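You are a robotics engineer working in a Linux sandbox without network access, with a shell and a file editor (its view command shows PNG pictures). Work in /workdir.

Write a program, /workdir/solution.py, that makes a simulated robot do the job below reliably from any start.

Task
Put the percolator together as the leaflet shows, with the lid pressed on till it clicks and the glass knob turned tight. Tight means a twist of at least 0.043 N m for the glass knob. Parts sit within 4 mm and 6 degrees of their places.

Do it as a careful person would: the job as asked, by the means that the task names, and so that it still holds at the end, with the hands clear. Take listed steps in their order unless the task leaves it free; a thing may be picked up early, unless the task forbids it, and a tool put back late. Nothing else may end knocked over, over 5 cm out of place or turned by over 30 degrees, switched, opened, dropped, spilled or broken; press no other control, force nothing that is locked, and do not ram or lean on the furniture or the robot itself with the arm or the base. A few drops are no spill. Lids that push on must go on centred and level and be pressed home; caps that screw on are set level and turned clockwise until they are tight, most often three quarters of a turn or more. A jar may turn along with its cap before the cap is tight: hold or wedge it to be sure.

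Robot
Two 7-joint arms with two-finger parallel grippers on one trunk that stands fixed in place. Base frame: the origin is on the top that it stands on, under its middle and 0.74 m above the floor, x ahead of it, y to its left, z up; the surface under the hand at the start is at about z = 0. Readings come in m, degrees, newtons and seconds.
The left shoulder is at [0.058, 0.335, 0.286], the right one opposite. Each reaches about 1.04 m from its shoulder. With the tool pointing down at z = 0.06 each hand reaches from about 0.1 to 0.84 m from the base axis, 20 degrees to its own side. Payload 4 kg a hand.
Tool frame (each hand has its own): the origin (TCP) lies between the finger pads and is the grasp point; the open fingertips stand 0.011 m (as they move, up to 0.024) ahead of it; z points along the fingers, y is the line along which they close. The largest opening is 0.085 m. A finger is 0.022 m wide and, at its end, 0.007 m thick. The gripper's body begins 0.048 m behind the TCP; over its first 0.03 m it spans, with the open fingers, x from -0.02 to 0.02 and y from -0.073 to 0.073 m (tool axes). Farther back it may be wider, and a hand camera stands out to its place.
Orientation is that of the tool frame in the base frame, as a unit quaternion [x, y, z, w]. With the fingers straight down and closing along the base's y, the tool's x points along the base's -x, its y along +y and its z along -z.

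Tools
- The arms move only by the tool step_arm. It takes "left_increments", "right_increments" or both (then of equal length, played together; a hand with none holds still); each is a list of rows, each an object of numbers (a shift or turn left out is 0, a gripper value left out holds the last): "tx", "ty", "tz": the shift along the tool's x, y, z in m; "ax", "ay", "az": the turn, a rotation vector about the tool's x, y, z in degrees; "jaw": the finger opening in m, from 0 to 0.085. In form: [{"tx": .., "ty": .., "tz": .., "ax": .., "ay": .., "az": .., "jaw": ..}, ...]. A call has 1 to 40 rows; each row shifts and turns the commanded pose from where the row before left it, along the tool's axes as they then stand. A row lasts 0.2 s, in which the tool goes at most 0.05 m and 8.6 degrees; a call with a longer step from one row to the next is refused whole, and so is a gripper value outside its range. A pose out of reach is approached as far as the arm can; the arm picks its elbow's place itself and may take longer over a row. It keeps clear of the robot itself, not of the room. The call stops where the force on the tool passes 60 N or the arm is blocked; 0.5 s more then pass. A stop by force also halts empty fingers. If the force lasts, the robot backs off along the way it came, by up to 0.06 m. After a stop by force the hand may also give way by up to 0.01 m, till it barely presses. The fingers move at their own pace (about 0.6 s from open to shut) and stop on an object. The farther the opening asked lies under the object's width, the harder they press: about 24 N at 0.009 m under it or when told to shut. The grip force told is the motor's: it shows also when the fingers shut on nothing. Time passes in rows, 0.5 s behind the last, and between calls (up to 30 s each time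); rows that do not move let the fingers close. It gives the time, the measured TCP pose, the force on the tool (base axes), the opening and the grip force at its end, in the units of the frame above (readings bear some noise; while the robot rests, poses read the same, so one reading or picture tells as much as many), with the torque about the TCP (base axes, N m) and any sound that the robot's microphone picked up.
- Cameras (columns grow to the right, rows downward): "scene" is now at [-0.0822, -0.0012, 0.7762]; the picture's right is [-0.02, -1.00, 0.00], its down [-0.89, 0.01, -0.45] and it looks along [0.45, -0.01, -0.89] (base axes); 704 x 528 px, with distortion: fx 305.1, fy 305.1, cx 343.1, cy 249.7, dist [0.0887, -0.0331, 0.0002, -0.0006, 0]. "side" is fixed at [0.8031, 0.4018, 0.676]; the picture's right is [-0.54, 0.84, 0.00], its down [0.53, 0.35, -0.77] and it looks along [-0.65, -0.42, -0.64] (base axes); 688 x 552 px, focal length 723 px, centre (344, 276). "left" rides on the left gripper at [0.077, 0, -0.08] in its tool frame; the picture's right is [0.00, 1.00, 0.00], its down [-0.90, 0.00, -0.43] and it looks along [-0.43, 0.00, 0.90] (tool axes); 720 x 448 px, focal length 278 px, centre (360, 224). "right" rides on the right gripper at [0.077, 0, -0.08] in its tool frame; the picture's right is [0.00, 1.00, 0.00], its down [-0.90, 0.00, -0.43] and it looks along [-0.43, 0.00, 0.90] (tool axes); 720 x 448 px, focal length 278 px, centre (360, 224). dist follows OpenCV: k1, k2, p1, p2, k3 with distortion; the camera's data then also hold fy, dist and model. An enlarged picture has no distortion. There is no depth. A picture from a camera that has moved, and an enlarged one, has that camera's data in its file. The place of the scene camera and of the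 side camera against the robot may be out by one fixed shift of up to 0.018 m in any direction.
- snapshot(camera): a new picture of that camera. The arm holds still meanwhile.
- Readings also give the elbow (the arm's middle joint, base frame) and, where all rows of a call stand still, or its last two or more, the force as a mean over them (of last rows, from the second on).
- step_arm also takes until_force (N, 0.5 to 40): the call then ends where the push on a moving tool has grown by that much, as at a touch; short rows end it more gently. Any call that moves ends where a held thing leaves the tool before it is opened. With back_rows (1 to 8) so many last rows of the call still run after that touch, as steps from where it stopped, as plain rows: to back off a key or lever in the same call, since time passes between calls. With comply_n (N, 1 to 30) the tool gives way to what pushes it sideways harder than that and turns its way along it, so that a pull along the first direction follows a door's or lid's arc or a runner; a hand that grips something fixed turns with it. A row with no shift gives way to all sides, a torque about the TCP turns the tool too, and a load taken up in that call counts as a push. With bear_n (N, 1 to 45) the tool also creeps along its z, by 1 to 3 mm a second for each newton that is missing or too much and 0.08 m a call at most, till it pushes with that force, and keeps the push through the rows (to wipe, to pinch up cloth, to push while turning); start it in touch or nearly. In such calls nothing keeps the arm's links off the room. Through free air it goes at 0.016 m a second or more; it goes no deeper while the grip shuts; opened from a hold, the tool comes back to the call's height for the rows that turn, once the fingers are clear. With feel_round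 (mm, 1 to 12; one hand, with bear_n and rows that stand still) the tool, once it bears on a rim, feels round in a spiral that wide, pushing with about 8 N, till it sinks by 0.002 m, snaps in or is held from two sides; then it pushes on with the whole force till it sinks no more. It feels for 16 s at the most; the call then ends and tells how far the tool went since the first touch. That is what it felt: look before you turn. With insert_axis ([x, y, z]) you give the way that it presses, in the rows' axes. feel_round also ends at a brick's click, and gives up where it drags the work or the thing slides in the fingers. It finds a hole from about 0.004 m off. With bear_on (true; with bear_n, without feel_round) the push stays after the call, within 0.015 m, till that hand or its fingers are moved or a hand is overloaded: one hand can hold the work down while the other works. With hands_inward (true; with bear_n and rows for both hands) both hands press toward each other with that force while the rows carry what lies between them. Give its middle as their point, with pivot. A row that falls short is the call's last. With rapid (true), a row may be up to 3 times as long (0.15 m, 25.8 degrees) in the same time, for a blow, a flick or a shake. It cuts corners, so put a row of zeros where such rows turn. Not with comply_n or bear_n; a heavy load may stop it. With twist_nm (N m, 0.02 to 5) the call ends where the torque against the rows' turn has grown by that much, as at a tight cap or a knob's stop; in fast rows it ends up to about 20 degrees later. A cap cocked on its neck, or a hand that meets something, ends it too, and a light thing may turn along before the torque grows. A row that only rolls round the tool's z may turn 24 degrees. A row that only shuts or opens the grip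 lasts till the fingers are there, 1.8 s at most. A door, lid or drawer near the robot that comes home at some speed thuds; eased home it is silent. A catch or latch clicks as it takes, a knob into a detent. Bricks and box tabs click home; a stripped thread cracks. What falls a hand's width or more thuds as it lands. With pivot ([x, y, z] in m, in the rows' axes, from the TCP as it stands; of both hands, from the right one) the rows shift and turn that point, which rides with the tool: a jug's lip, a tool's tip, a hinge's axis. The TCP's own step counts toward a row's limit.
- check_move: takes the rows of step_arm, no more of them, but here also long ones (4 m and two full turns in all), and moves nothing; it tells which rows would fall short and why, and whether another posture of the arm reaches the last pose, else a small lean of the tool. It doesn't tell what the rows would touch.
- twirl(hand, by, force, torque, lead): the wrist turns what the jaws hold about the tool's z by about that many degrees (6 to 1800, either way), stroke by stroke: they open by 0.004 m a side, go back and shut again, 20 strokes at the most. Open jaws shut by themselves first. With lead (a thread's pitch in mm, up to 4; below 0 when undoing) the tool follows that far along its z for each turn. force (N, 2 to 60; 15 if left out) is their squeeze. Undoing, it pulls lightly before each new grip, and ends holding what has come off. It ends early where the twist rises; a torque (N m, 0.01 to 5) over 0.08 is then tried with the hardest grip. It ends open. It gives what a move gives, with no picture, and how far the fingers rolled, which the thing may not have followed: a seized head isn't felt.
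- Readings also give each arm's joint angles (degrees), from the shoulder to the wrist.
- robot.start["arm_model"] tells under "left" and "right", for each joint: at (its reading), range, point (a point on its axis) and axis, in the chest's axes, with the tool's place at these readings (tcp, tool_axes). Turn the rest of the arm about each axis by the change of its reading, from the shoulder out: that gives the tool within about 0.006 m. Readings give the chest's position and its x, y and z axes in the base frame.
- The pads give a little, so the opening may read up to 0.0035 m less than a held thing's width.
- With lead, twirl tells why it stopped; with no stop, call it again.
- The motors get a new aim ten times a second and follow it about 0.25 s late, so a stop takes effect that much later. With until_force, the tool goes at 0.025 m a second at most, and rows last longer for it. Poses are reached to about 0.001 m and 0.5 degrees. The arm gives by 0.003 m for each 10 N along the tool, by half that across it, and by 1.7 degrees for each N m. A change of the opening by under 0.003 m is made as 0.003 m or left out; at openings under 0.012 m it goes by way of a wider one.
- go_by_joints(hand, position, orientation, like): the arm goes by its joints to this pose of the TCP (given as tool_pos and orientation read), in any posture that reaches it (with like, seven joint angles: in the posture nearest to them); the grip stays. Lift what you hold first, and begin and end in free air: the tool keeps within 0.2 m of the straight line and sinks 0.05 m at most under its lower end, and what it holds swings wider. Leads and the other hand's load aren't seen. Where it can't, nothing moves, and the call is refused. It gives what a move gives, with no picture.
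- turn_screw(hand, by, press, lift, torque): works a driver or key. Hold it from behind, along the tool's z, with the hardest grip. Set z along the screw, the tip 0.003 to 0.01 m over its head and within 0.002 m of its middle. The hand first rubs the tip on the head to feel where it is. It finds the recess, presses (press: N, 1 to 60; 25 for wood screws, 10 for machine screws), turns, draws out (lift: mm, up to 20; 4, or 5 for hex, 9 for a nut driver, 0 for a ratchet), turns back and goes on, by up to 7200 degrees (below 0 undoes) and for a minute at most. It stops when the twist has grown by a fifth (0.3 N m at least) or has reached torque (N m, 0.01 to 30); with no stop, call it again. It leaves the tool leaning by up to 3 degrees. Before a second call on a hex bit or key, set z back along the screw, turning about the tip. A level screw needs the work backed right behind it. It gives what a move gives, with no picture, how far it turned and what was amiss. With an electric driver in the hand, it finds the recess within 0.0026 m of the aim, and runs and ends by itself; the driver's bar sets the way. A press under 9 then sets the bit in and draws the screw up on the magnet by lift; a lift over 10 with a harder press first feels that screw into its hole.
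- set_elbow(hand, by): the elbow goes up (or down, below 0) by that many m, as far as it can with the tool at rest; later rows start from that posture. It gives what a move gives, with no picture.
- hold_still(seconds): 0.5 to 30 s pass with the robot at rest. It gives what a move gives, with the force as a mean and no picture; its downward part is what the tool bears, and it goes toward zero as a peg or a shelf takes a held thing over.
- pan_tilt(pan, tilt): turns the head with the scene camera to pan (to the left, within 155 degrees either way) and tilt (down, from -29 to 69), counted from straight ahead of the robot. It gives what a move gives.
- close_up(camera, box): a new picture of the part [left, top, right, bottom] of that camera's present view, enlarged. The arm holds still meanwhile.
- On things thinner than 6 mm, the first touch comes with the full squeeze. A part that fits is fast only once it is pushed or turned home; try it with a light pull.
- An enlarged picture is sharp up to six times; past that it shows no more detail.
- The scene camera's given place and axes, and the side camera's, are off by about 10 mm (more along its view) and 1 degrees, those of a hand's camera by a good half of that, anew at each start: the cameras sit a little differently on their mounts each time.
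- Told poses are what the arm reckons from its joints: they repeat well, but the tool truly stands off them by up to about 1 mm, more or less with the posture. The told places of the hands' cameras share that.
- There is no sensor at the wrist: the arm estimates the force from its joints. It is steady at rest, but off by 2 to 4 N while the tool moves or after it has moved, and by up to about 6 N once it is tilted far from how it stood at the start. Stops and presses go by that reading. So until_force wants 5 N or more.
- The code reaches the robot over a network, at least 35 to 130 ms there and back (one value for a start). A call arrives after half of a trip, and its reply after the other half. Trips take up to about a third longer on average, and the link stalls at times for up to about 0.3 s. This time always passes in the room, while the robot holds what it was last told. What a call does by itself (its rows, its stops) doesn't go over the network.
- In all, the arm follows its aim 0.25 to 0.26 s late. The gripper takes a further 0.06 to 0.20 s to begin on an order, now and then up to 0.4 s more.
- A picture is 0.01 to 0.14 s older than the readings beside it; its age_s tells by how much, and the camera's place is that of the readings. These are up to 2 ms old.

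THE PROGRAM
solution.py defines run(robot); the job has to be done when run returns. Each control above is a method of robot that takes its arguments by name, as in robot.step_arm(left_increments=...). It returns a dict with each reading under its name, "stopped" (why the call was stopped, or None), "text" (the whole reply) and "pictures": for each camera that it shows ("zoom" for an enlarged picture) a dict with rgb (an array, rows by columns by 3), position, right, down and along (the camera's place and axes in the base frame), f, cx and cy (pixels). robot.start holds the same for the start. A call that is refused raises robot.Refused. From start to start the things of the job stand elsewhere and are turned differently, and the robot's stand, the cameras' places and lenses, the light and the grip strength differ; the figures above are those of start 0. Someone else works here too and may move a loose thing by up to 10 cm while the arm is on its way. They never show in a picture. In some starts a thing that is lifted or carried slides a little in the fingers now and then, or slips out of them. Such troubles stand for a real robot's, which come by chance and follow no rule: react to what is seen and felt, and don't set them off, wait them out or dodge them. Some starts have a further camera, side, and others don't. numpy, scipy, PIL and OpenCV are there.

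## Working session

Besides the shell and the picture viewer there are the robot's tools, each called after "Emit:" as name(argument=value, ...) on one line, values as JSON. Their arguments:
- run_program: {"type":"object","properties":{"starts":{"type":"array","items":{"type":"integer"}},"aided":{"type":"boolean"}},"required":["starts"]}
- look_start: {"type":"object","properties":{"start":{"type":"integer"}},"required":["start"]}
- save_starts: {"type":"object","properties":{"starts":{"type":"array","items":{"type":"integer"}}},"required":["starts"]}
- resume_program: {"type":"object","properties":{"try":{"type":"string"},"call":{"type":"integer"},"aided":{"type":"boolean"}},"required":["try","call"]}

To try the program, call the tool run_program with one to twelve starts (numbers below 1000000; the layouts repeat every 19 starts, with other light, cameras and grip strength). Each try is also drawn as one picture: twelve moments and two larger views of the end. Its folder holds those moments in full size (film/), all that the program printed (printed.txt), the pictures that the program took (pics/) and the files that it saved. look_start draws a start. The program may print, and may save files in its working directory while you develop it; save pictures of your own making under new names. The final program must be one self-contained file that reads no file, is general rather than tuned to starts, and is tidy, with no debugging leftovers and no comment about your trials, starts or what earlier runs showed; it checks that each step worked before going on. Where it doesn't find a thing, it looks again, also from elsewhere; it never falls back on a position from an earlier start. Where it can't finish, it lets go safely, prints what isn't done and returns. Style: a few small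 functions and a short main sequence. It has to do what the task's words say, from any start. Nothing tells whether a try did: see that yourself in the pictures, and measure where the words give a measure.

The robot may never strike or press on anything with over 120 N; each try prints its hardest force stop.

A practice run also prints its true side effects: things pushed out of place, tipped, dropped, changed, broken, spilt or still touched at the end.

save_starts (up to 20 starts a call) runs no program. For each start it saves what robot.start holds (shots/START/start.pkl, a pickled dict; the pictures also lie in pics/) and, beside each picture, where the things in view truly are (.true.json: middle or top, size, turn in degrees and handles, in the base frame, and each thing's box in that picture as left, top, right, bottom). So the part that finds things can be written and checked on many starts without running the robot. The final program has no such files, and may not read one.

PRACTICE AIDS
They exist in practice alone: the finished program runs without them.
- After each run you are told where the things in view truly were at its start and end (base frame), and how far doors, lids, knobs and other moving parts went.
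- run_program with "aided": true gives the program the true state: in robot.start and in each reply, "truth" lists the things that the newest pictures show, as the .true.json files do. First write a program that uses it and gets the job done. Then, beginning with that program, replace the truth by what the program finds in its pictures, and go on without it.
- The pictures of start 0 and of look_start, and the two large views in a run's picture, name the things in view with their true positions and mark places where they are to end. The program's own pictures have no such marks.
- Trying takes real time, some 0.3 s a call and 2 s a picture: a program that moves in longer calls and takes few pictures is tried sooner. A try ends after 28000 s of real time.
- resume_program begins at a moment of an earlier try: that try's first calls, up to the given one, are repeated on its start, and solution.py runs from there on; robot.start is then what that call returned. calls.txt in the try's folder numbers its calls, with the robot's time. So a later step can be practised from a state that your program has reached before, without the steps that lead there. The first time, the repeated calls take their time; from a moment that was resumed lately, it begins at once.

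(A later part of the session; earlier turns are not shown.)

View /workdir/w/sheet0.png

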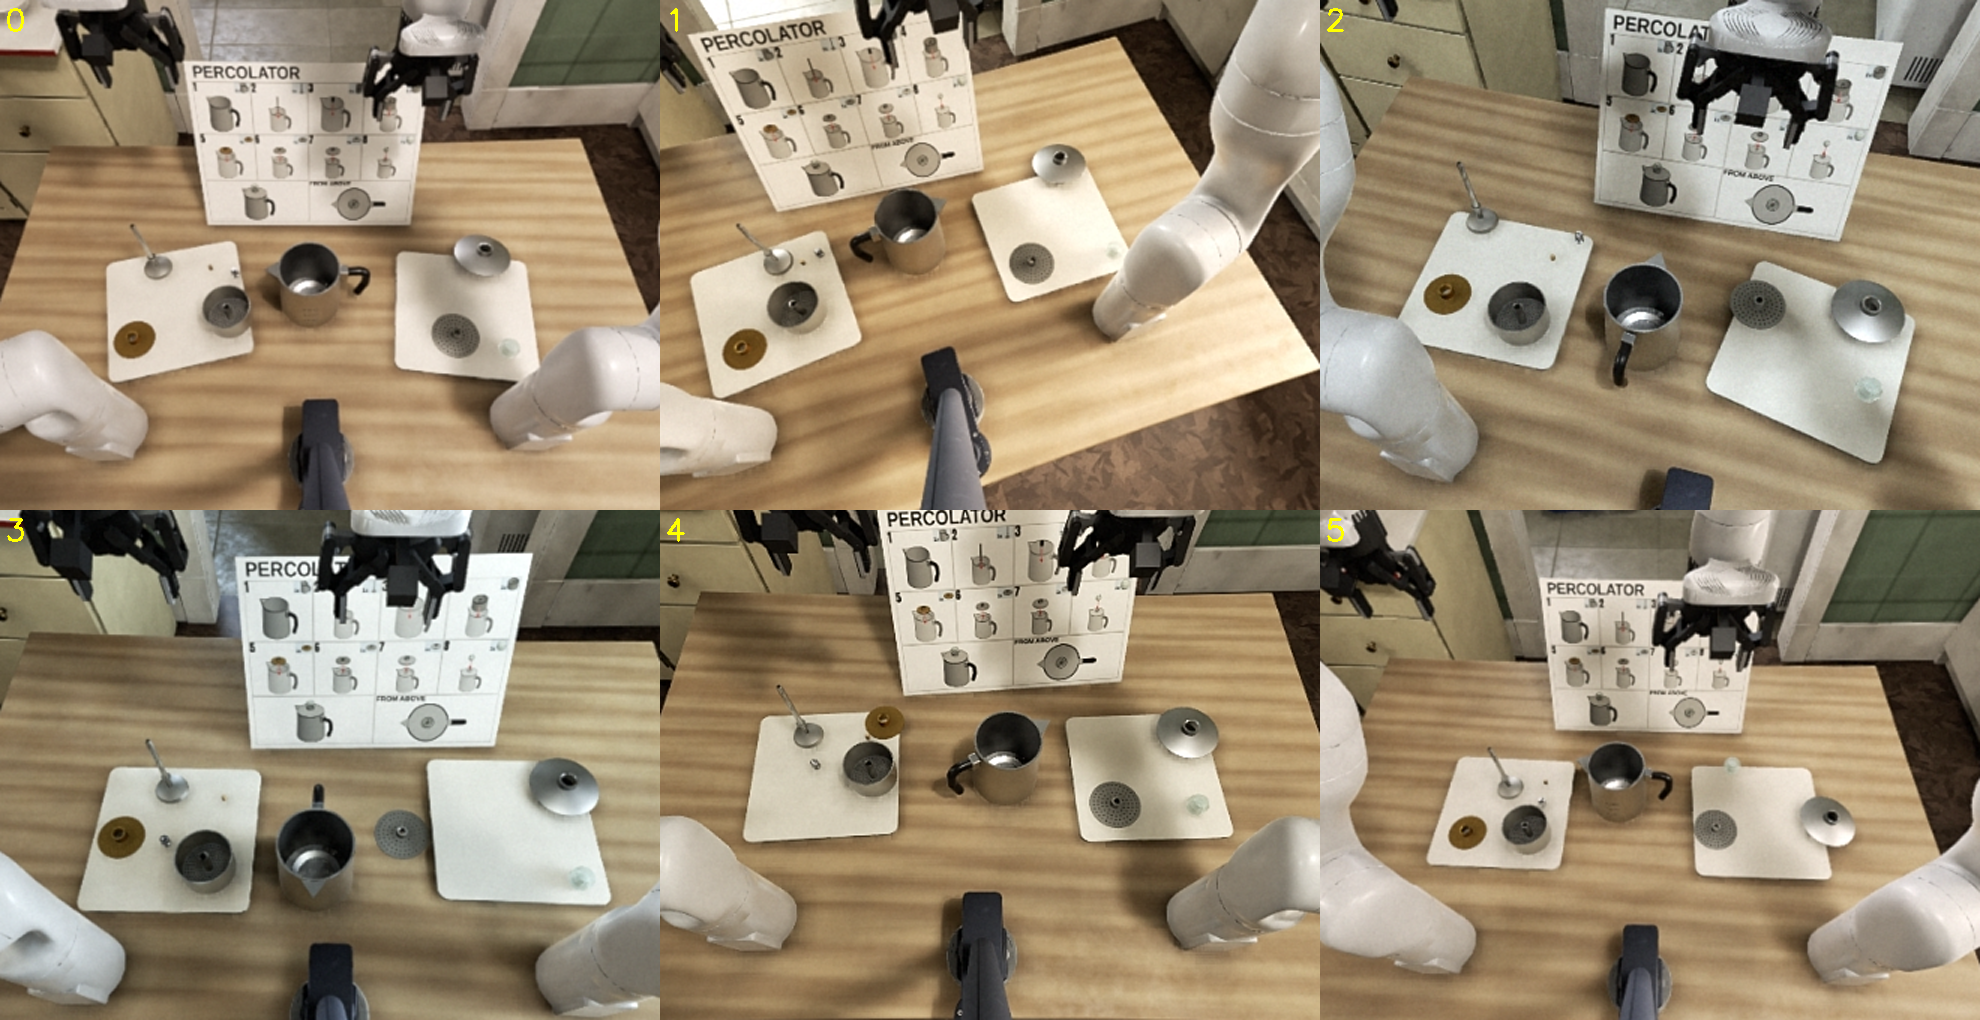

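View /workdir/w/sheet1.png

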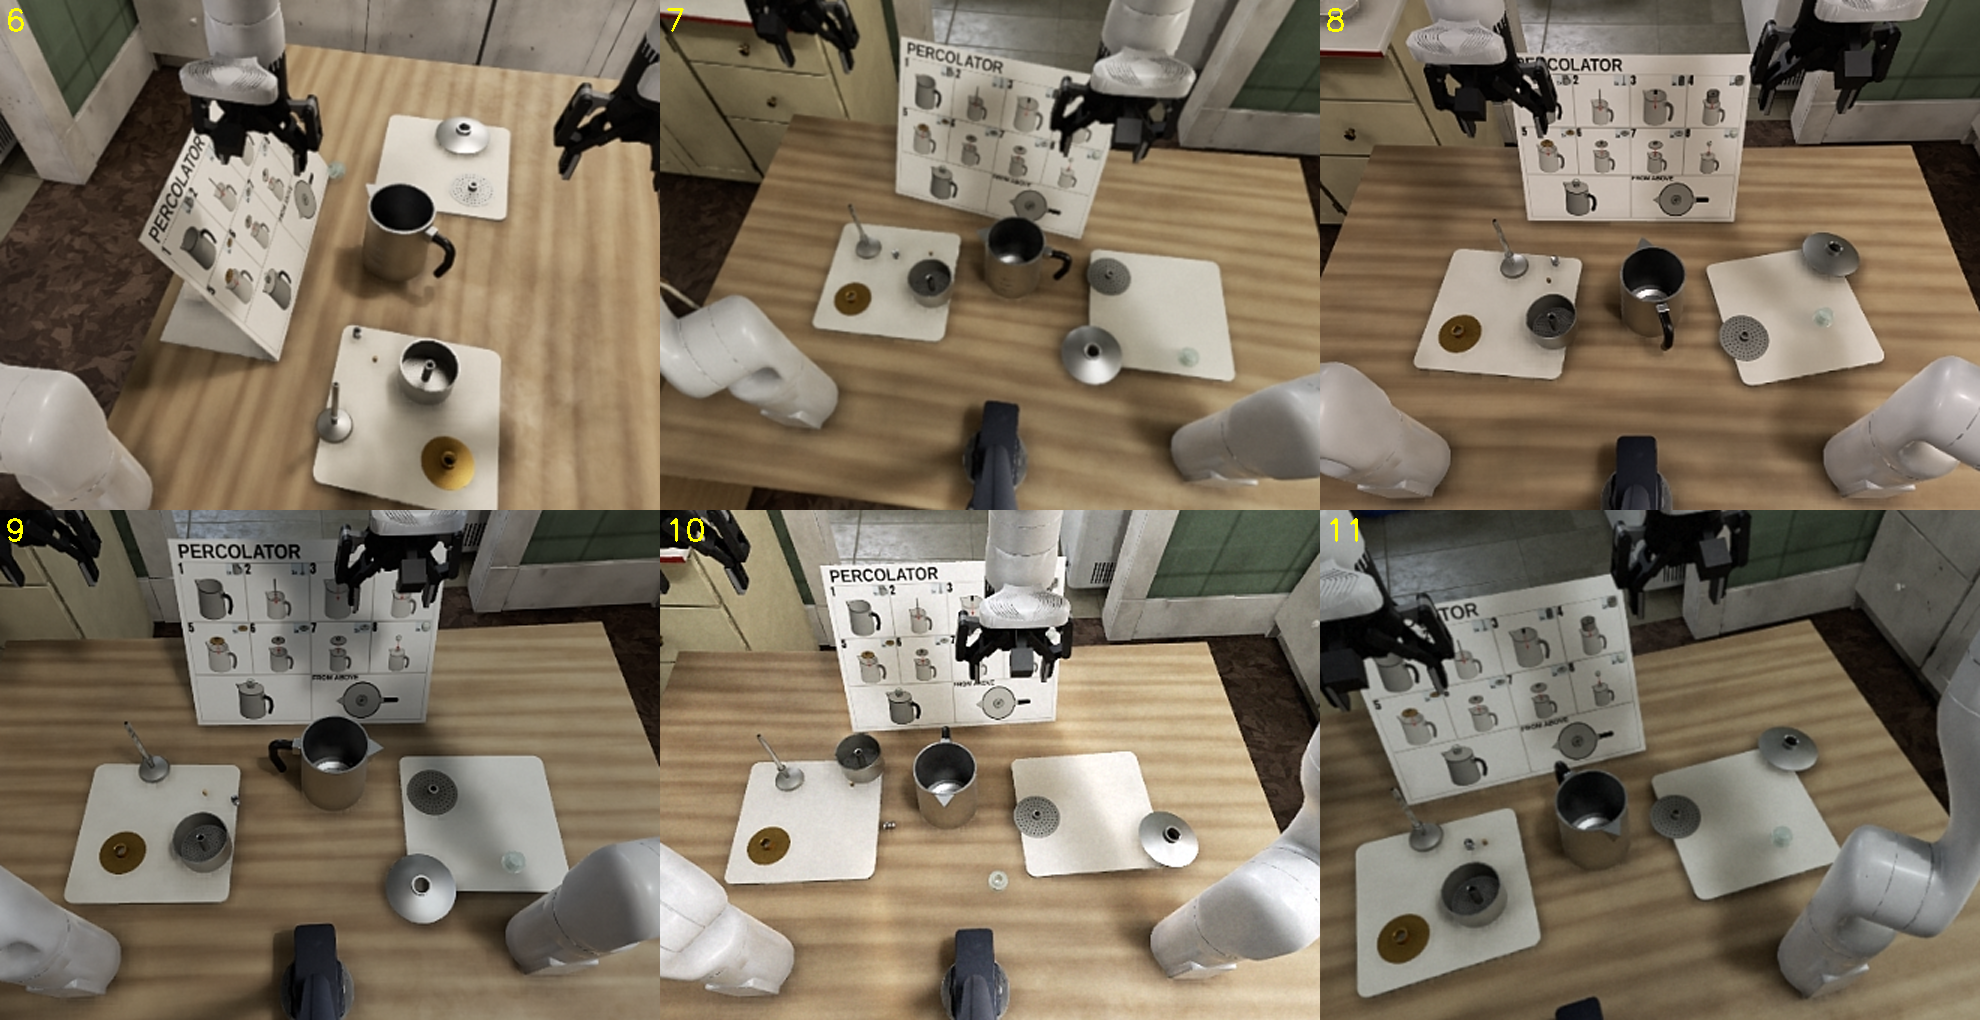

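View /workdir/w/sheet2.png

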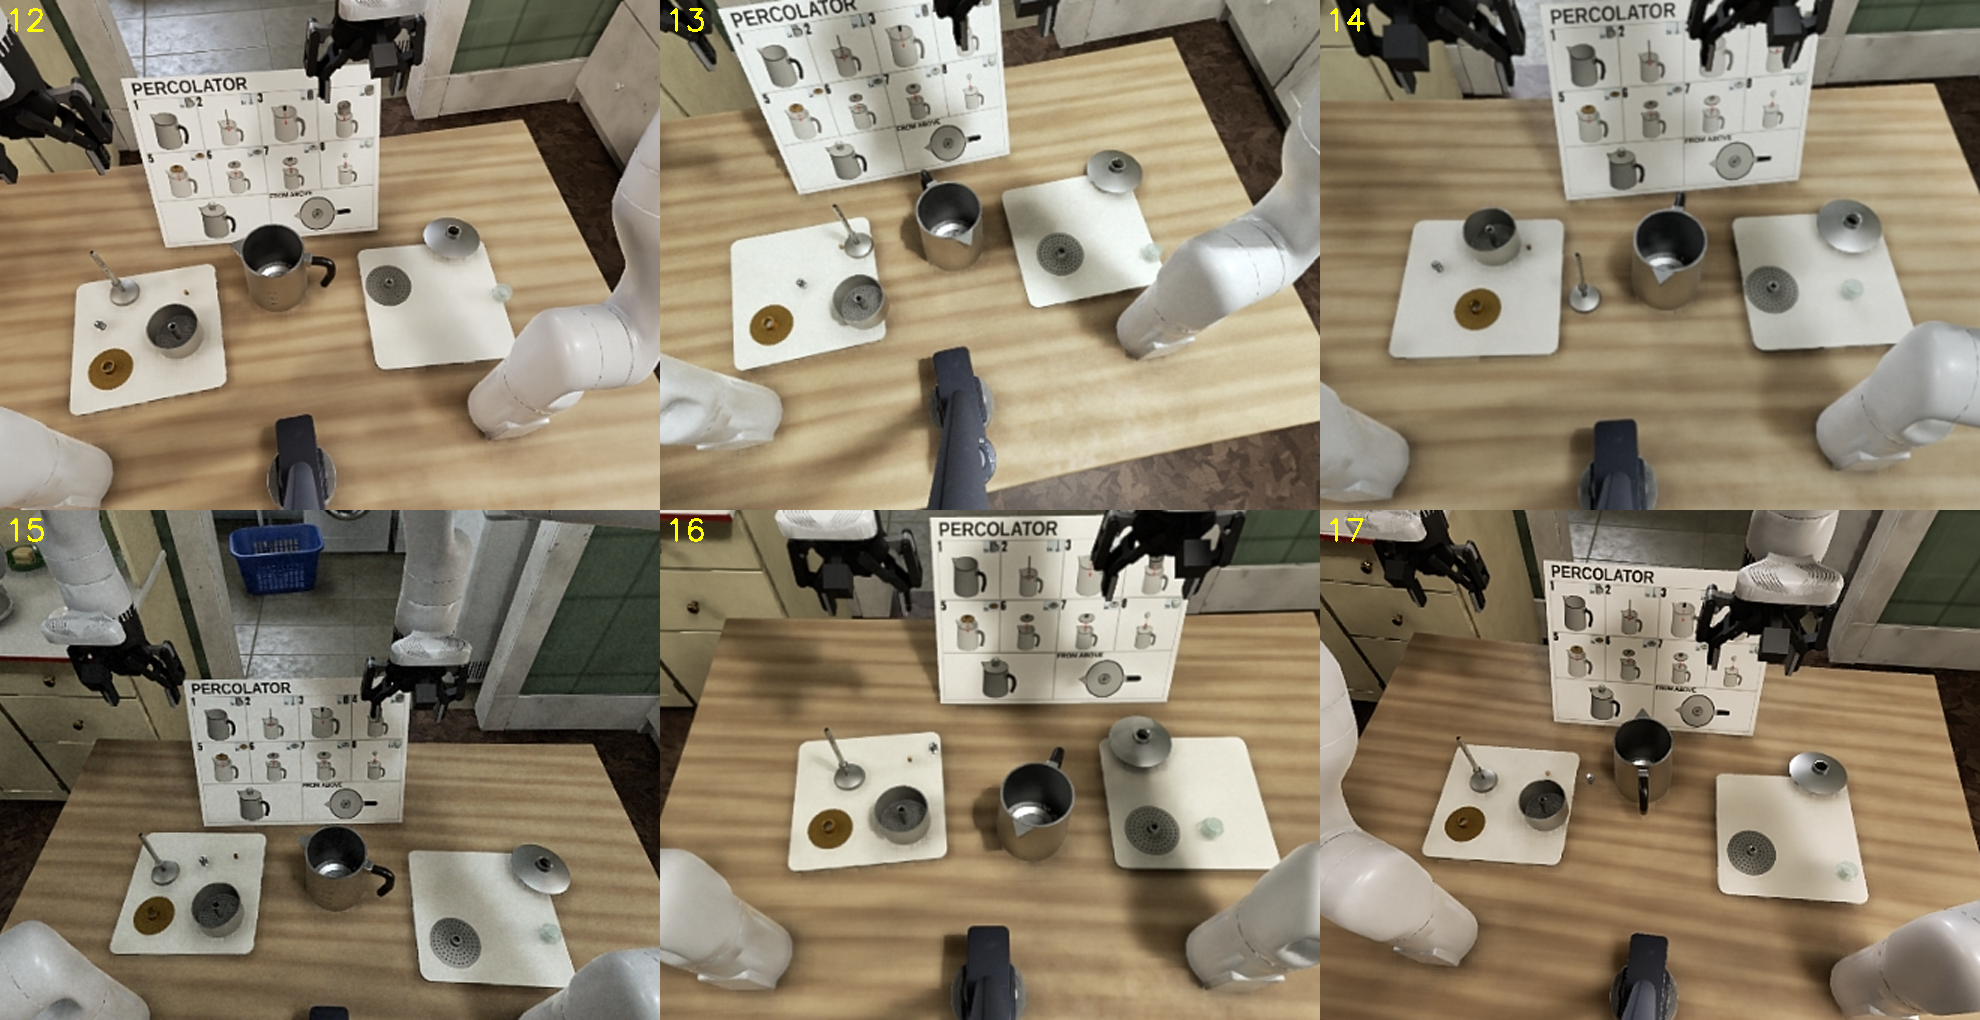

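Emit:
save_starts(starts=[19,20,21,22,23,24,25,26,27,28,29,30,31,32,33,34,35,36,37,38])

```text
shots/19: start.pkl, pics/000_scene.true.json, pics/000_right.true.json, pics/000_left.true.json, pics/000_side.true.json
shots/20: start.pkl, pics/000_scene.true.json, pics/000_right.true.json, pics/000_left.true.json, pics/000_side.true.json
shots/21: start.pkl, pics/000_scene.true.json, pics/000_right.true.json, pics/000_left.true.json, pics/000_side.true.json
shots/22: start.pkl, pics/000_scene.true.json, pics/000_right.true.json, pics/000_left.true.json, pics/000_side.true.json
shots/23: start.pkl, pics/000_scene.true.json, pics/000_right.true.json, pics/000_left.true.json, pics/000_side.true.json
shots/24: start.pkl, pics/000_scene.true.json, pics/000_right.true.json, pics/000_left.true.json, pics/000_side.true.json
shots/25: start.pkl, pics/000_scene.true.json, pics/000_right.true.json, pics/000_left.true.json, pics/000_side.true.json
shots/26: start.pkl, pics/000_scene.true.json, pics/000_right.true.json, pics/000_left.true.json, pics/000_side.true.json
shots/27: start.pkl, pics/000_scene.true.json, pics/000_right.true.json, pics/000_left.true.json, pics/000_side.true.json
shots/28: start.pkl, pics/000_scene.true.json, pics/000_right.true.json, pics/000_left.true.json, pics/000_side.true.json
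shots/29: start.pkl, pics/000_scene.true.json, pics/000_right.true.json, pics/000_left.true.json, pics/000_side.true.json
shots/30: start.pkl, pics/000_scene.true.json, pics/000_right.true.json, pics/000_left.true.json, pics/000_side.true.json
shots/31: start.pkl, pics/000_scene.true.json, pics/000_right.true.json, pics/000_left.true.json, pics/000_side.true.json
shots/32: start.pkl, pics/000_scene.true.json, pics/000_right.true.json, pics/000_left.true.json, pics/000_side.true.json
shots/33: start.pkl, pics/000_scene.true.json, pics/000_right.true.json, pics/000_left.true.json, pics/000_side.true.json
shots/34: start.pkl, pics/000_scene.true.json, pics/000_right.true.json, pics/000_left.true.json, pics/000_side.true.json
shots/35: start.pkl, pics/000_scene.true.json, pics/000_right.true.json, pics/000_left.true.json, pics/000_side.true.json
shots/36: start.pkl, pics/000_scene.true.json, pics/000_right.true.json, pics/000_left.true.json, pics/000_side.true.json
shots/37: start.pkl, pics/000_scene.true.json, pics/000_right.true.json, pics/000_left.true.json, pics/000_side.true.json
shots/38: start.pkl, pics/000_scene.true.json, pics/000_right.true.json, pics/000_left.true.json, pics/000_side.true.json
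```

```bash
cd /workdir; cat > solution.py <<'E'
import numpy as np, cv2
def save(n,r,c='zoom'):
    p=r['pictures'][c]
    cv2.imwrite(n+'.png',p['rgb'][:,:,::-1])
    print(n,{k:(v.shape if k=='rgb' else v) for k,v in p.items()})
def run(robot):
    print([a for a in dir(robot) if not a.startswith('_')])
    r=robot.step_arm(right_increments=[{'ty':-0.04}]*5,left_increments=[{'ty':0.02}]*5)
    print(r['text']); print(r.keys(), r['pictures'].keys())
    save('leaf',robot.close_up(camera='scene',box=[245,95,421,215]))
    save('leaf1',robot.close_up(camera='scene',box=[250,110,340,180]))
    save('leaf2',robot.close_up(camera='scene',box=[330,110,420,180]))
    save('leaf3',robot.close_up(camera='scene',box=[260,160,410,215]))
    save('left',robot.close_up(camera='scene',box=[190,200,320,320]))
    save('right',robot.close_up(camera='scene',box=[380,200,510,320]))
    save('pot',robot.close_up(camera='scene',box=[290,205,400,295]))
    save('s_stem',robot.close_up(camera='side',box=[440,410,570,550]))
    save('s_bask',robot.close_up(camera='side',box=[360,330,480,480]))
    save('s_filt',robot.close_up(camera='side',box=[520,385,630,470]))
    save('s_lid',robot.close_up(camera='side',box=[15,255,130,345]))
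    save('s_knob',robot.close_up(camera='side',box=[130,200,245,290]))
    save('s_pot',robot.close_up(camera='side',box=[210,240,380,410]))
E
```

```text
(no output)
```

Emit:
run_program(starts=[0], aided=true)

```text
start 0: the program ran to its end; ended at 4 s after 14 calls; force stops 0; side effects: none; picture: runs/003_start0/film.png
truly, at the start (base frame, m): percolator pot middle [0.288, -0.004, 0.065], turned -88.0 degrees; pump stem middle [0.361, 0.308, 0.079], turned 107.0 degrees; basket spring middle [0.343, 0.158, 0.017], turned -4.0 degrees; coffee basket middle [0.252, 0.161, 0.033], turned -68.0 degrees; filter disc middle [0.213, 0.329, 0.016], turned -110.0 degrees; spreader plate middle [0.209, -0.249, 0.015], turned -178.0 degrees; percolator lid middle [0.375, -0.327, 0.022], turned -155.0 degrees; glass knob middle [0.178, -0.333, 0.024], turned -97.0 degrees; percolator leaflet middle [0.558, 0.012, 0.133], turned -91.0 degrees; percolator lid board middle [0.256, -0.272, 0.004], turned -97.0 degrees; percolator parts board middle [0.28, 0.262, 0.01], turned -78.0 degrees
truly, at the end (base frame, m): percolator pot middle [0.288, -0.004, 0.065], turned -88.0 degrees; pump stem middle [0.361, 0.308, 0.079], turned 107.0 degrees; basket spring middle [0.343, 0.158, 0.017], turned -4.0 degrees; coffee basket middle [0.252, 0.161, 0.033], turned -68.0 degrees; filter disc middle [0.213, 0.329, 0.016], turned -110.0 degrees; spreader plate middle [0.209, -0.249, 0.015], turned -178.0 degrees; percolator lid middle [0.375, -0.327, 0.022], turned -155.0 degrees; glass knob middle [0.178, -0.333, 0.024], turned -97.0 degrees; percolator lid board middle [0.256, -0.272, 0.004], turned -97.0 degrees; percolator parts board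 middle [0.28, 0.262, 0.01], turned -78.0 degrees; percolator leaflet middle [0.558, 0.012, 0.133], turned -91.0 degrees
': array([ 0.4509, -0.0069, -0.8925]), 'f': 1440.8, 'cx': 389.3, 'cy': 553.9, 'age_s': 0.109, 'rgb': (525, 704, 3)}
left {'position': array([-0.0822, -0.0012,  0.7762]), 'right': array([-0.0154, -0.9999,  0.    ]), 'down': array([-0.8924,  0.0137, -0.451 ]), 'along': array([ 0.4509, -0.0069, -0.8925]), 'f': 1340.6, 'cx': 731.8, 'cy': 217.5, 'age_s': 0.108, 'rgb': (525, 704, 3)}
right {'position': array([-0.0822, -0.0012,  0.7762]), 'right': array([-0.0154, -0.9999,  0.    ]), 'down': array([-0.8924,  0.0137, -0.451 ]), 'along': array([ 0.4509, -0.0069, -0.8925]), 'f': 1340.6, 'cx': -87.7, 'cy': 217.5, 'age_s': 0.108, 'rgb': (525, 704, 3)}
pot {'position': array([-0.0822, -0.0012,  0.7762]), 'right': array([-0.0154, -0.9999,  0.    ]), 'down': array([-0.8924,  0.0137, -0.451 ]), 'along': array([ 0.4509, -0.0069, -0.8925]), 'f': 1781.2, 'cx': 340.8, 'cy': 260.6, 'age_s': 0.107, 'rgb': (525, 704, 3)}
s_stem {'position': array([0.8031, 0.4018, 0.676 ]), 'right': array([-0.5449,  0.8385,  0.    ]), 'down': array([ 0.5346,  0.3475, -0.7704]), 'along': array([-0.6459, -0.4198, -0.6376]), 'f': 2852.0, 'cx': -290.8, 'cy': -528.3, 'age_s': 0.129, 'rgb': (552, 688, 3)}
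s_bask {'position': array([0.8031, 0.4018, 0.676 ]), 'right': array([-0.5449,  0.8385,  0.    ]), 'down': array([ 0.5346,  0.3475, -0.7704]), 'along': array([-0.6459, -0.4198, -0.6376]), 'f': 2661.9, 'cx': 64.3, 'cy': -198.7, 'age_s': 0.105, 'rgb': (552, 688, 3)}
s_filt {'position': array([0.8031, 0.4018, 0.676 ]), 'right': array([-0.5449,  0.8385,  0.    ]), 'down': array([ 0.5346,  0.3475, -0.7704]), 'along': array([-0.6459, -0.4198, -0.6376]), 'f': 4524.1, 'cx': -1100.8, 'cy': -671.6, 'age_s': 0.128, 'rgb': (552, 688, 3)}
s_lid {'position': array([0.8031, 0.4018, 0.676 ]), 'right': array([-0.5449,  0.8385,  0.    ]), 'down': array([ 0.5346,  0.3475, -0.7704]), 'along': array([-0.6459, -0.4198, -0.6376]), 'f': 4327.4, 'cx': 1968.3, 'cy': 132.4, 'age_s': 0.127, 'rgb': (552, 688, 3)}
s_knob {'position': array([0.8031, 0.4018, 0.676 ]), 'right': array([-0.5449,  0.8385,  0.    ]), 'down': array([ 0.5346,  0.3475, -0.7704]), 'along': array([-0.6459, -0.4198, -0.6376]), 'f': 4327.4, 'cx': 1280.3, 'cy': 461.5, 'age_s': 0.127, 'rgb': (552, 688, 3)}
s_pot {'position': array([0.8031, 0.4018, 0.676 ]), 'right': array([-0.5449,  0.8385,  0.    ]), 'down': array([ 0.5346,  0.3475, -0.7704]), 'along': array([-0.6459, -0.4198, -0.6376]), 'f': 2348.7, 'cx': 503.1, 'cy': 116.9, 'age_s': 0.103, 'rgb': (552, 688, 3)}
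```

```bash
cd /workdir; ls runs/003_start0 runs/003_start0/*/; head -c 3000 runs/003_start0/printed.txt; cat runs/003_start0/calls.txt; python3 -c "
import json,glob,pickle,os
for s in [19,25,29,38]:
    d=pickle.load(open(f'shots/{s}/start.pkl','rb'))
    print('---',s,list(d['pictures']),d['left_tool_pos'],d['right_tool_pos'],d['head pan, tilt'],d['chest position'], d['pictures']['scene']['position'],d['pictures']['scene']['f'],d['pictures']['scene']['rgb'].shape,d['pictures']['left']['f'],d['pictures']['left']['rgb'].shape)
    T={}
    for f in glob.glob(f'shots/{s}/pics/*.true.json'):
        for t in json.load(open(f))['things']: T[t['name']]=t
    for n,t in sorted(T.items()): print('   ',n.ljust(25),t['centre'],t['size'],t['yaw'],t['tilt'],t['foot_top_z'])
"
```

```text
runs/003_start0:
calls.txt
film
film.png
leaf.png
leaf1.png
leaf2.png
leaf3.png
left.png
pics
pot.png
printed.txt
right.png
s_bask.png
s_filt.png
s_knob.png
s_lid.png
s_pot.png
s_stem.png
solution.py

runs/003_start0/film/:
00_0s.png
01_0s.png
02_0s.png
03_0s.png
04_0s.png
05_0s.png
06_4s.png
07_4s.png
08_4s.png
09_4s.png
10_4s.png
11_4s.png

runs/003_start0/pics/:
000_left.json
000_left.png
000_right.json
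000_right.png
000_scene.json
000_scene.png
000_side.json
000_side.png
002_zoom.json
002_zoom.png
003_zoom.json
003_zoom.png
004_zoom.json
004_zoom.png
005_zoom.json
005_zoom.png
006_zoom.json
006_zoom.png
007_zoom.json
007_zoom.png
008_zoom.json
008_zoom.png
009_zoom.json
009_zoom.png
010_zoom.json
010_zoom.png
011_zoom.json
011_zoom.png
012_zoom.json
012_zoom.png
013_zoom.json
013_zoom.png
014_zoom.json
014_zoom.png
['Refused', 'start']
t: 2.4
left_tool_pos: [0.4822, 0.3496, 0.3362]
left_orientation: [0.0, 1.0, 0.0, 0.0]
left_ft_force: [-2.5, -2.6, 0.0]
left_moment: [0.3, -0.28, 0.28]
left_gripper_width: 0.0853
left_finger_force: 0.1
left_joint angles: [-37.8, 22.9, -52.6, 81.7, 18.1, 84.2, 165.6]
left_elbow: [0.1811, 0.4338, 0.676]
right_tool_pos: [0.4389, -0.3378, 0.3145]
right_orientation: [-0.001, 1.0, 0.0, 0.0]
right_ft_force: [0.9, 0.5, -0.2]
right_moment: [-0.24, 0.2, -0.05]
right_gripper_width: 0.0853
right_finger_force: 0.1
right_joint angles: [-26.3, 12.4, -30.9, 93.0, 6.5, 76.4, 174.5]
right_elbow: [0.135, -0.374, 0.6971]
left joints allow a turn about the tool's z of: [50.0, -360.0]
right joints allow a turn about the tool's z of: [360.0, 0.0]
chest position: [0.0001, -0.0, 0.2858]
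chest axes: [[1.0, 0.0, 0.0], [0.0, 1.0, 0.0], [0.0, 0.0, 1.0]]
head pan, tilt: [-0.9, 63.2]
dict_keys(['stopped', 'text', 't', 'left_tool_pos', 'left_orientation', 'left_ft_force', 'left_moment', 'left_gripper_width', 'left_finger_force', 'left_joint angles', 'left_elbow', 'right_tool_pos', 'right_orientation', 'right_ft_force', 'right_moment', 'right_gripper_width', 'right_finger_force', 'right_joint angles', 'right_elbow', "left joints allow a turn about the tool's z of", "right joints allow a turn about the tool's z of", 'chest position', 'chest axes', 'head pan, tilt', 'truth', 'pictures']) dict_keys([])
leaf {'position': array([-0.0822, -0.0012,  0.7762]), 'right': array([-0.0154, -0.9999,  0.    ]), 'down': array([-0.8924,  0.0137, -0.451 ]), 'along': array([ 0.4509, -0.0069, -0.8925]), 'f': 1230.9, 'cx': 391.5, 'cy': 637.6, 'age_s': 0.11, 'rgb': (525, 704, 3)}
leaf1 {'position': array([-0.0822, -0.0012,  0.7762]), 'right': array([-0.0154, -0.9999,  0.    ]), 'down': array([-0.8924,  0.0137, -0.451 ]), 'along': array([ 0.4509, -0.0069, -0.8925]), 'f': 2334.2, 'cx': 715.3, 'cy': 1051.4, 'age_s': 0.11, 'rgb': (525, 704, 3)}
leaf2 {'position': array([-0.0822, -0.0012,  0.7762]), 'right': array([-0.0154, -0.9999,  0.    ]), 'down': array([-0.8924,  0.0137, -0.451 ]), 'along': array([ 0.4509, -0.0069, -0.8925]), 'f': 2342.7, 'cx': 109.5, 'cy': 1055.2, 'age_s': 0.133, 'rgb': (525, 704, 3)}
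leaf3 {'position': array([-0.0822, -0.0012,  0.7762]), 'right': array([-0.0154, -0.9999,  0.    ]), 'down': array([-0.8924,  0.0137, -0.451 ]), 'along': array([ 0.4509, -0.0069, -0.8925]), 'f': 1440.8, 'cx': 389.3, 'cy': 553.9, 'age_s': 0.109, 'rgb': (525, 704, 3)}
left {'position': array([-0.0822, -0.0012,  0.7762]), 'right': array([-0.0154, -0.9999,  0.    ]), 'down': array([-0.8924,  0.0137, -0.451 ]), 'along': array([ 0.4509, -0.0069, -0.8925]), 'f': 1340.6, 'cx': 731.8, 'cy': 217.5, 'age_s': 0.108, 'rgb': (525, 704, 3)}
right {'position': array([-0.0822, -0.0012,  0.7762]), 'right': array([-0.0154, -0.9999,  0.    ]), 'down': array([-0.8924,  0.0137, -0.451 ]), 'along': array([ 0.4509, -0.0069, -0.8925]), 'f': 1340.6, 'cx': -87.7, 'cy': 217.5, 'age_s': 0.108, 'rgb': (525, 704, 1 2.4 s step_arm
2 2.4 s close_up
3 2.5 s close_up
4 2.6 s close_up
5 2.7 s close_up
6 2.8 s close_up
7 2.9 s close_up
8 3.0 s close_up
9 3.1 s close_up
10 3.2 s close_up
11 3.3 s close_up
12 3.4 s close_up
13 3.5 s close_up
14 3.6 s close_up
--- 19 ['scene', 'right', 'left', 'side'] [0.3905, 0.2426, 0.3563] [0.3491, -0.1403, 0.3843] [7.8, 62.9] [0.0, 0.0, 0.2859] [-0.0824  0.0106  0.7766] 281.3 (528, 704, 3) 278.0 (448, 720, 3)
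    basket spring             [0.343, 0.158, 0.017] [0.015, 0.014, 0.018] -4.0 0 [0.008, 0.026]
    coffee basket             [0.252, 0.161, 0.033] [0.086, 0.086, 0.05] -68.0 0 [0.008, 0.058]
    filter disc               [0.213, 0.329, 0.016] [0.075, 0.075, 0.016] -110.0 0 [0.008, 0.024]
    glass knob                [0.178, -0.333, 0.024] [0.034, 0.034, 0.031] -97.0 0 [0.008, 0.039]
    percolator leaflet        [0.558, 0.012, 0.133] [0.42, 0.193, 0.265] -91.0 0 [0.0, 0.265]
    percolator lid            [0.375, -0.327, 0.022] [0.107, 0.107, 0.028] -155.0 10 [-0.004, 0.048]
    percolator lid board      [0.256, -0.272, 0.004] [0.25, 0.245, 0.008] -97.0 0 [0.0, 0.008]
    percolator parts board    [0.28, 0.262, 0.01] [0.25, 0.245, 0.019] -78.0 0 [0.0, 0.019]
    percolator pot            [0.288, -0.004, 0.065] [0.184, 0.113, 0.129] -88.0 0 [0.0, 0.129]
    pump stem                 [0.361, 0.308, 0.079] [0.054, 0.054, 0.142] 107.0 0 [0.008, 0.15]
    spreader plate            [0.209, -0.249, 0.015] [0.089, 0.089, 0.014] -178.0 0 [0.008, 0.022]
--- 25 ['scene', 'right', 'left', 'side'] [0.4304, 0.1602, 0.289] [0.4337, -0.1531, 0.361] [-3.8, 54.9] [0.0, -0.0002, 0.2858] [-0.0689 -0.0061  0.7886] 306.5 (528, 704, 3) 278.0 (448, 720, 3)
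    basket spring             [0.361, 0.059, 0.017] [0.015, 0.014, 0.018] -42.0 0 [0.008, 0.026]
    coffee basket             [0.309, -0.053, 0.033] [0.086, 0.086, 0.05] -13.0 0 [0.008, 0.058]
    filter disc               [0.193, -0.095, 0.016] [0.075, 0.075, 0.016] 0.0 0 [0.008, 0.024]
    glass knob                [0.706, 0.161, 0.018] [0.034, 0.034, 0.031] 33.0 122 [-0.008, 0.044]
    percolator leaflet        [0.504, 0.269, 0.133] [0.42, 0.193, 0.265] 1.0 0 [0.0, 0.265]
    percolator lid            [0.853, -0.068, 0.022] [0.107, 0.107, 0.028] 41.0 0 [0.008, 0.036]
    percolator parts board    [0.255, -0.04, 0.01] [0.25, 0.245, 0.019] 0.0 0 [0.0, 0.019]
    percolator pot            [0.526, 0.01, 0.065] [0.184, 0.113, 0.129] -121.0 0 [0.0, 0.129]
    pump stem                 [0.211, 0.066, 0.079] [0.054, 0.054, 0.142] -38.0 0 [0.008, 0.15]
    spreader plate            [0.715, -0.098, 0.015] [0.089, 0.089, 0.014] 0.0 0 [0.008, 0.022]
--- 29 ['scene', 'right', 'left', 'side'] [0.3306, 0.1805, 0.385] [0.4365, -0.1432, 0.2912] [-3.0, 61.8] [0.0, 0.0, 0.2858] [-0.0799 -0.0042  0.7781] 301.4 (528, 704, 3) 278.0 (448, 720, 3)
    basket spring             [0.288, 0.15, 0.007] [0.015, 0.014, 0.018] -177.0 90 [-0.003, 0.017]
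    coffee basket             [0.418, 0.207, 0.033] [0.086, 0.086, 0.05] -149.0 0 [0.008, 0.058]
    filter disc               [0.255, 0.357, 0.016] [0.075, 0.075, 0.016] -90.0 0 [0.008, 0.024]
    glass knob                [0.171, -0.044, 0.016] [0.034, 0.034, 0.031] 82.0 180 [0.0, 0.031]
    percolator leaflet        [0.609, 0.03, 0.133] [0.42, 0.193, 0.265] -88.0 0 [0.0, 0.265]
    percolator lid            [0.243, -0.352, 0.021] [0.107, 0.107, 0.028] -161.0 8 [-0.003, 0.044]
    percolator lid board      [0.309, -0.214, 0.004] [0.25, 0.245, 0.008] -87.0 0 [0.0, 0.008]
    percolator parts board    [0.31, 0.295, 0.01] [0.25, 0.245, 0.019] -90.0 0 [0.0, 0.019]
    percolator pot            [0.351, 0.041, 0.065] [0.184, 0.113, 0.129] -1.0 0 [0.0, 0.129]
    pump stem                 [0.39, 0.343, 0.079] [0.054, 0.054, 0.142] -77.0 0 [0.008, 0.15]
    spreader plate            [0.296, -0.123, 0.015] [0.089, 0.089, 0.014] -148.0 0 [0.008, 0.022]
--- 38 ['scene', 'right', 'left', 'side'] [0.448, 0.308, 0.3325] [0.4366, -0.1432, 0.3384] [-4.0, 61.1] [-0.0001, -0.0, 0.2857] [-0.0789 -0.0057  0.779 ] 344.1 (528, 704, 3) 278.0 (448, 720, 3)
    basket spring             [0.343, 0.158, 0.017] [0.015, 0.014, 0.018] -4.0 0 [0.008, 0.026]
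    coffee basket             [0.252, 0.161, 0.033] [0.086, 0.086, 0.05] -68.0 0 [0.008, 0.058]
    filter disc               [0.213, 0.329, 0.016] [0.075, 0.075, 0.016] -110.0 0 [0.008, 0.024]
    glass knob                [0.178, -0.333, 0.024] [0.034, 0.034, 0.031] -97.0 0 [0.008, 0.039]
    percolator leaflet        [0.558, 0.012, 0.133] [0.42, 0.193, 0.265] -91.0 0 [0.0, 0.265]
    percolator lid            [0.375, -0.327, 0.022] [0.107, 0.107, 0.028] -155.0 10 [-0.004, 0.048]
    percolator lid board      [0.256, -0.272, 0.004] [0.25, 0.245, 0.008] -97.0 0 [0.0, 0.008]
    percolator parts board    [0.28, 0.262, 0.01] [0.25, 0.245, 0.019] -78.0 0 [0.0, 0.019]
    percolator pot            [0.288, -0.004, 0.065] [0.184, 0.113, 0.129] -88.0 0 [0.0, 0.129]
    pump stem                 [0.361, 0.308, 0.079] [0.054, 0.054, 0.142] 107.0 0 [0.008, 0.15]
    spreader plate            [0.209, -0.249, 0.015] [0.089, 0.089, 0.014] -178.0 0 [0.008, 0.022]
```

```bash
cd /workdir/runs/003_start0; python3 -c "
import cv2,numpy as np
r=lambda n:cv2.imread(n+'.png')
cv2.imwrite('/workdir/w/a.png',np.vstack([np.hstack([r('leaf'),r('leaf1')]),np.hstack([r('leaf2'),r('leaf3')])]))
cv2.imwrite('/workdir/w/b.png',np.hstack([r('left'),r('pot'),r('right')]))
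cv2.imwrite('/workdir/w/c.png',np.vstack([np.hstack([r('s_stem'),r('s_bask'),r('s_filt')]),np.hstack([r('s_lid'),r('s_knob'),r('s_pot')])]))
"
```

```text
(no output)
```

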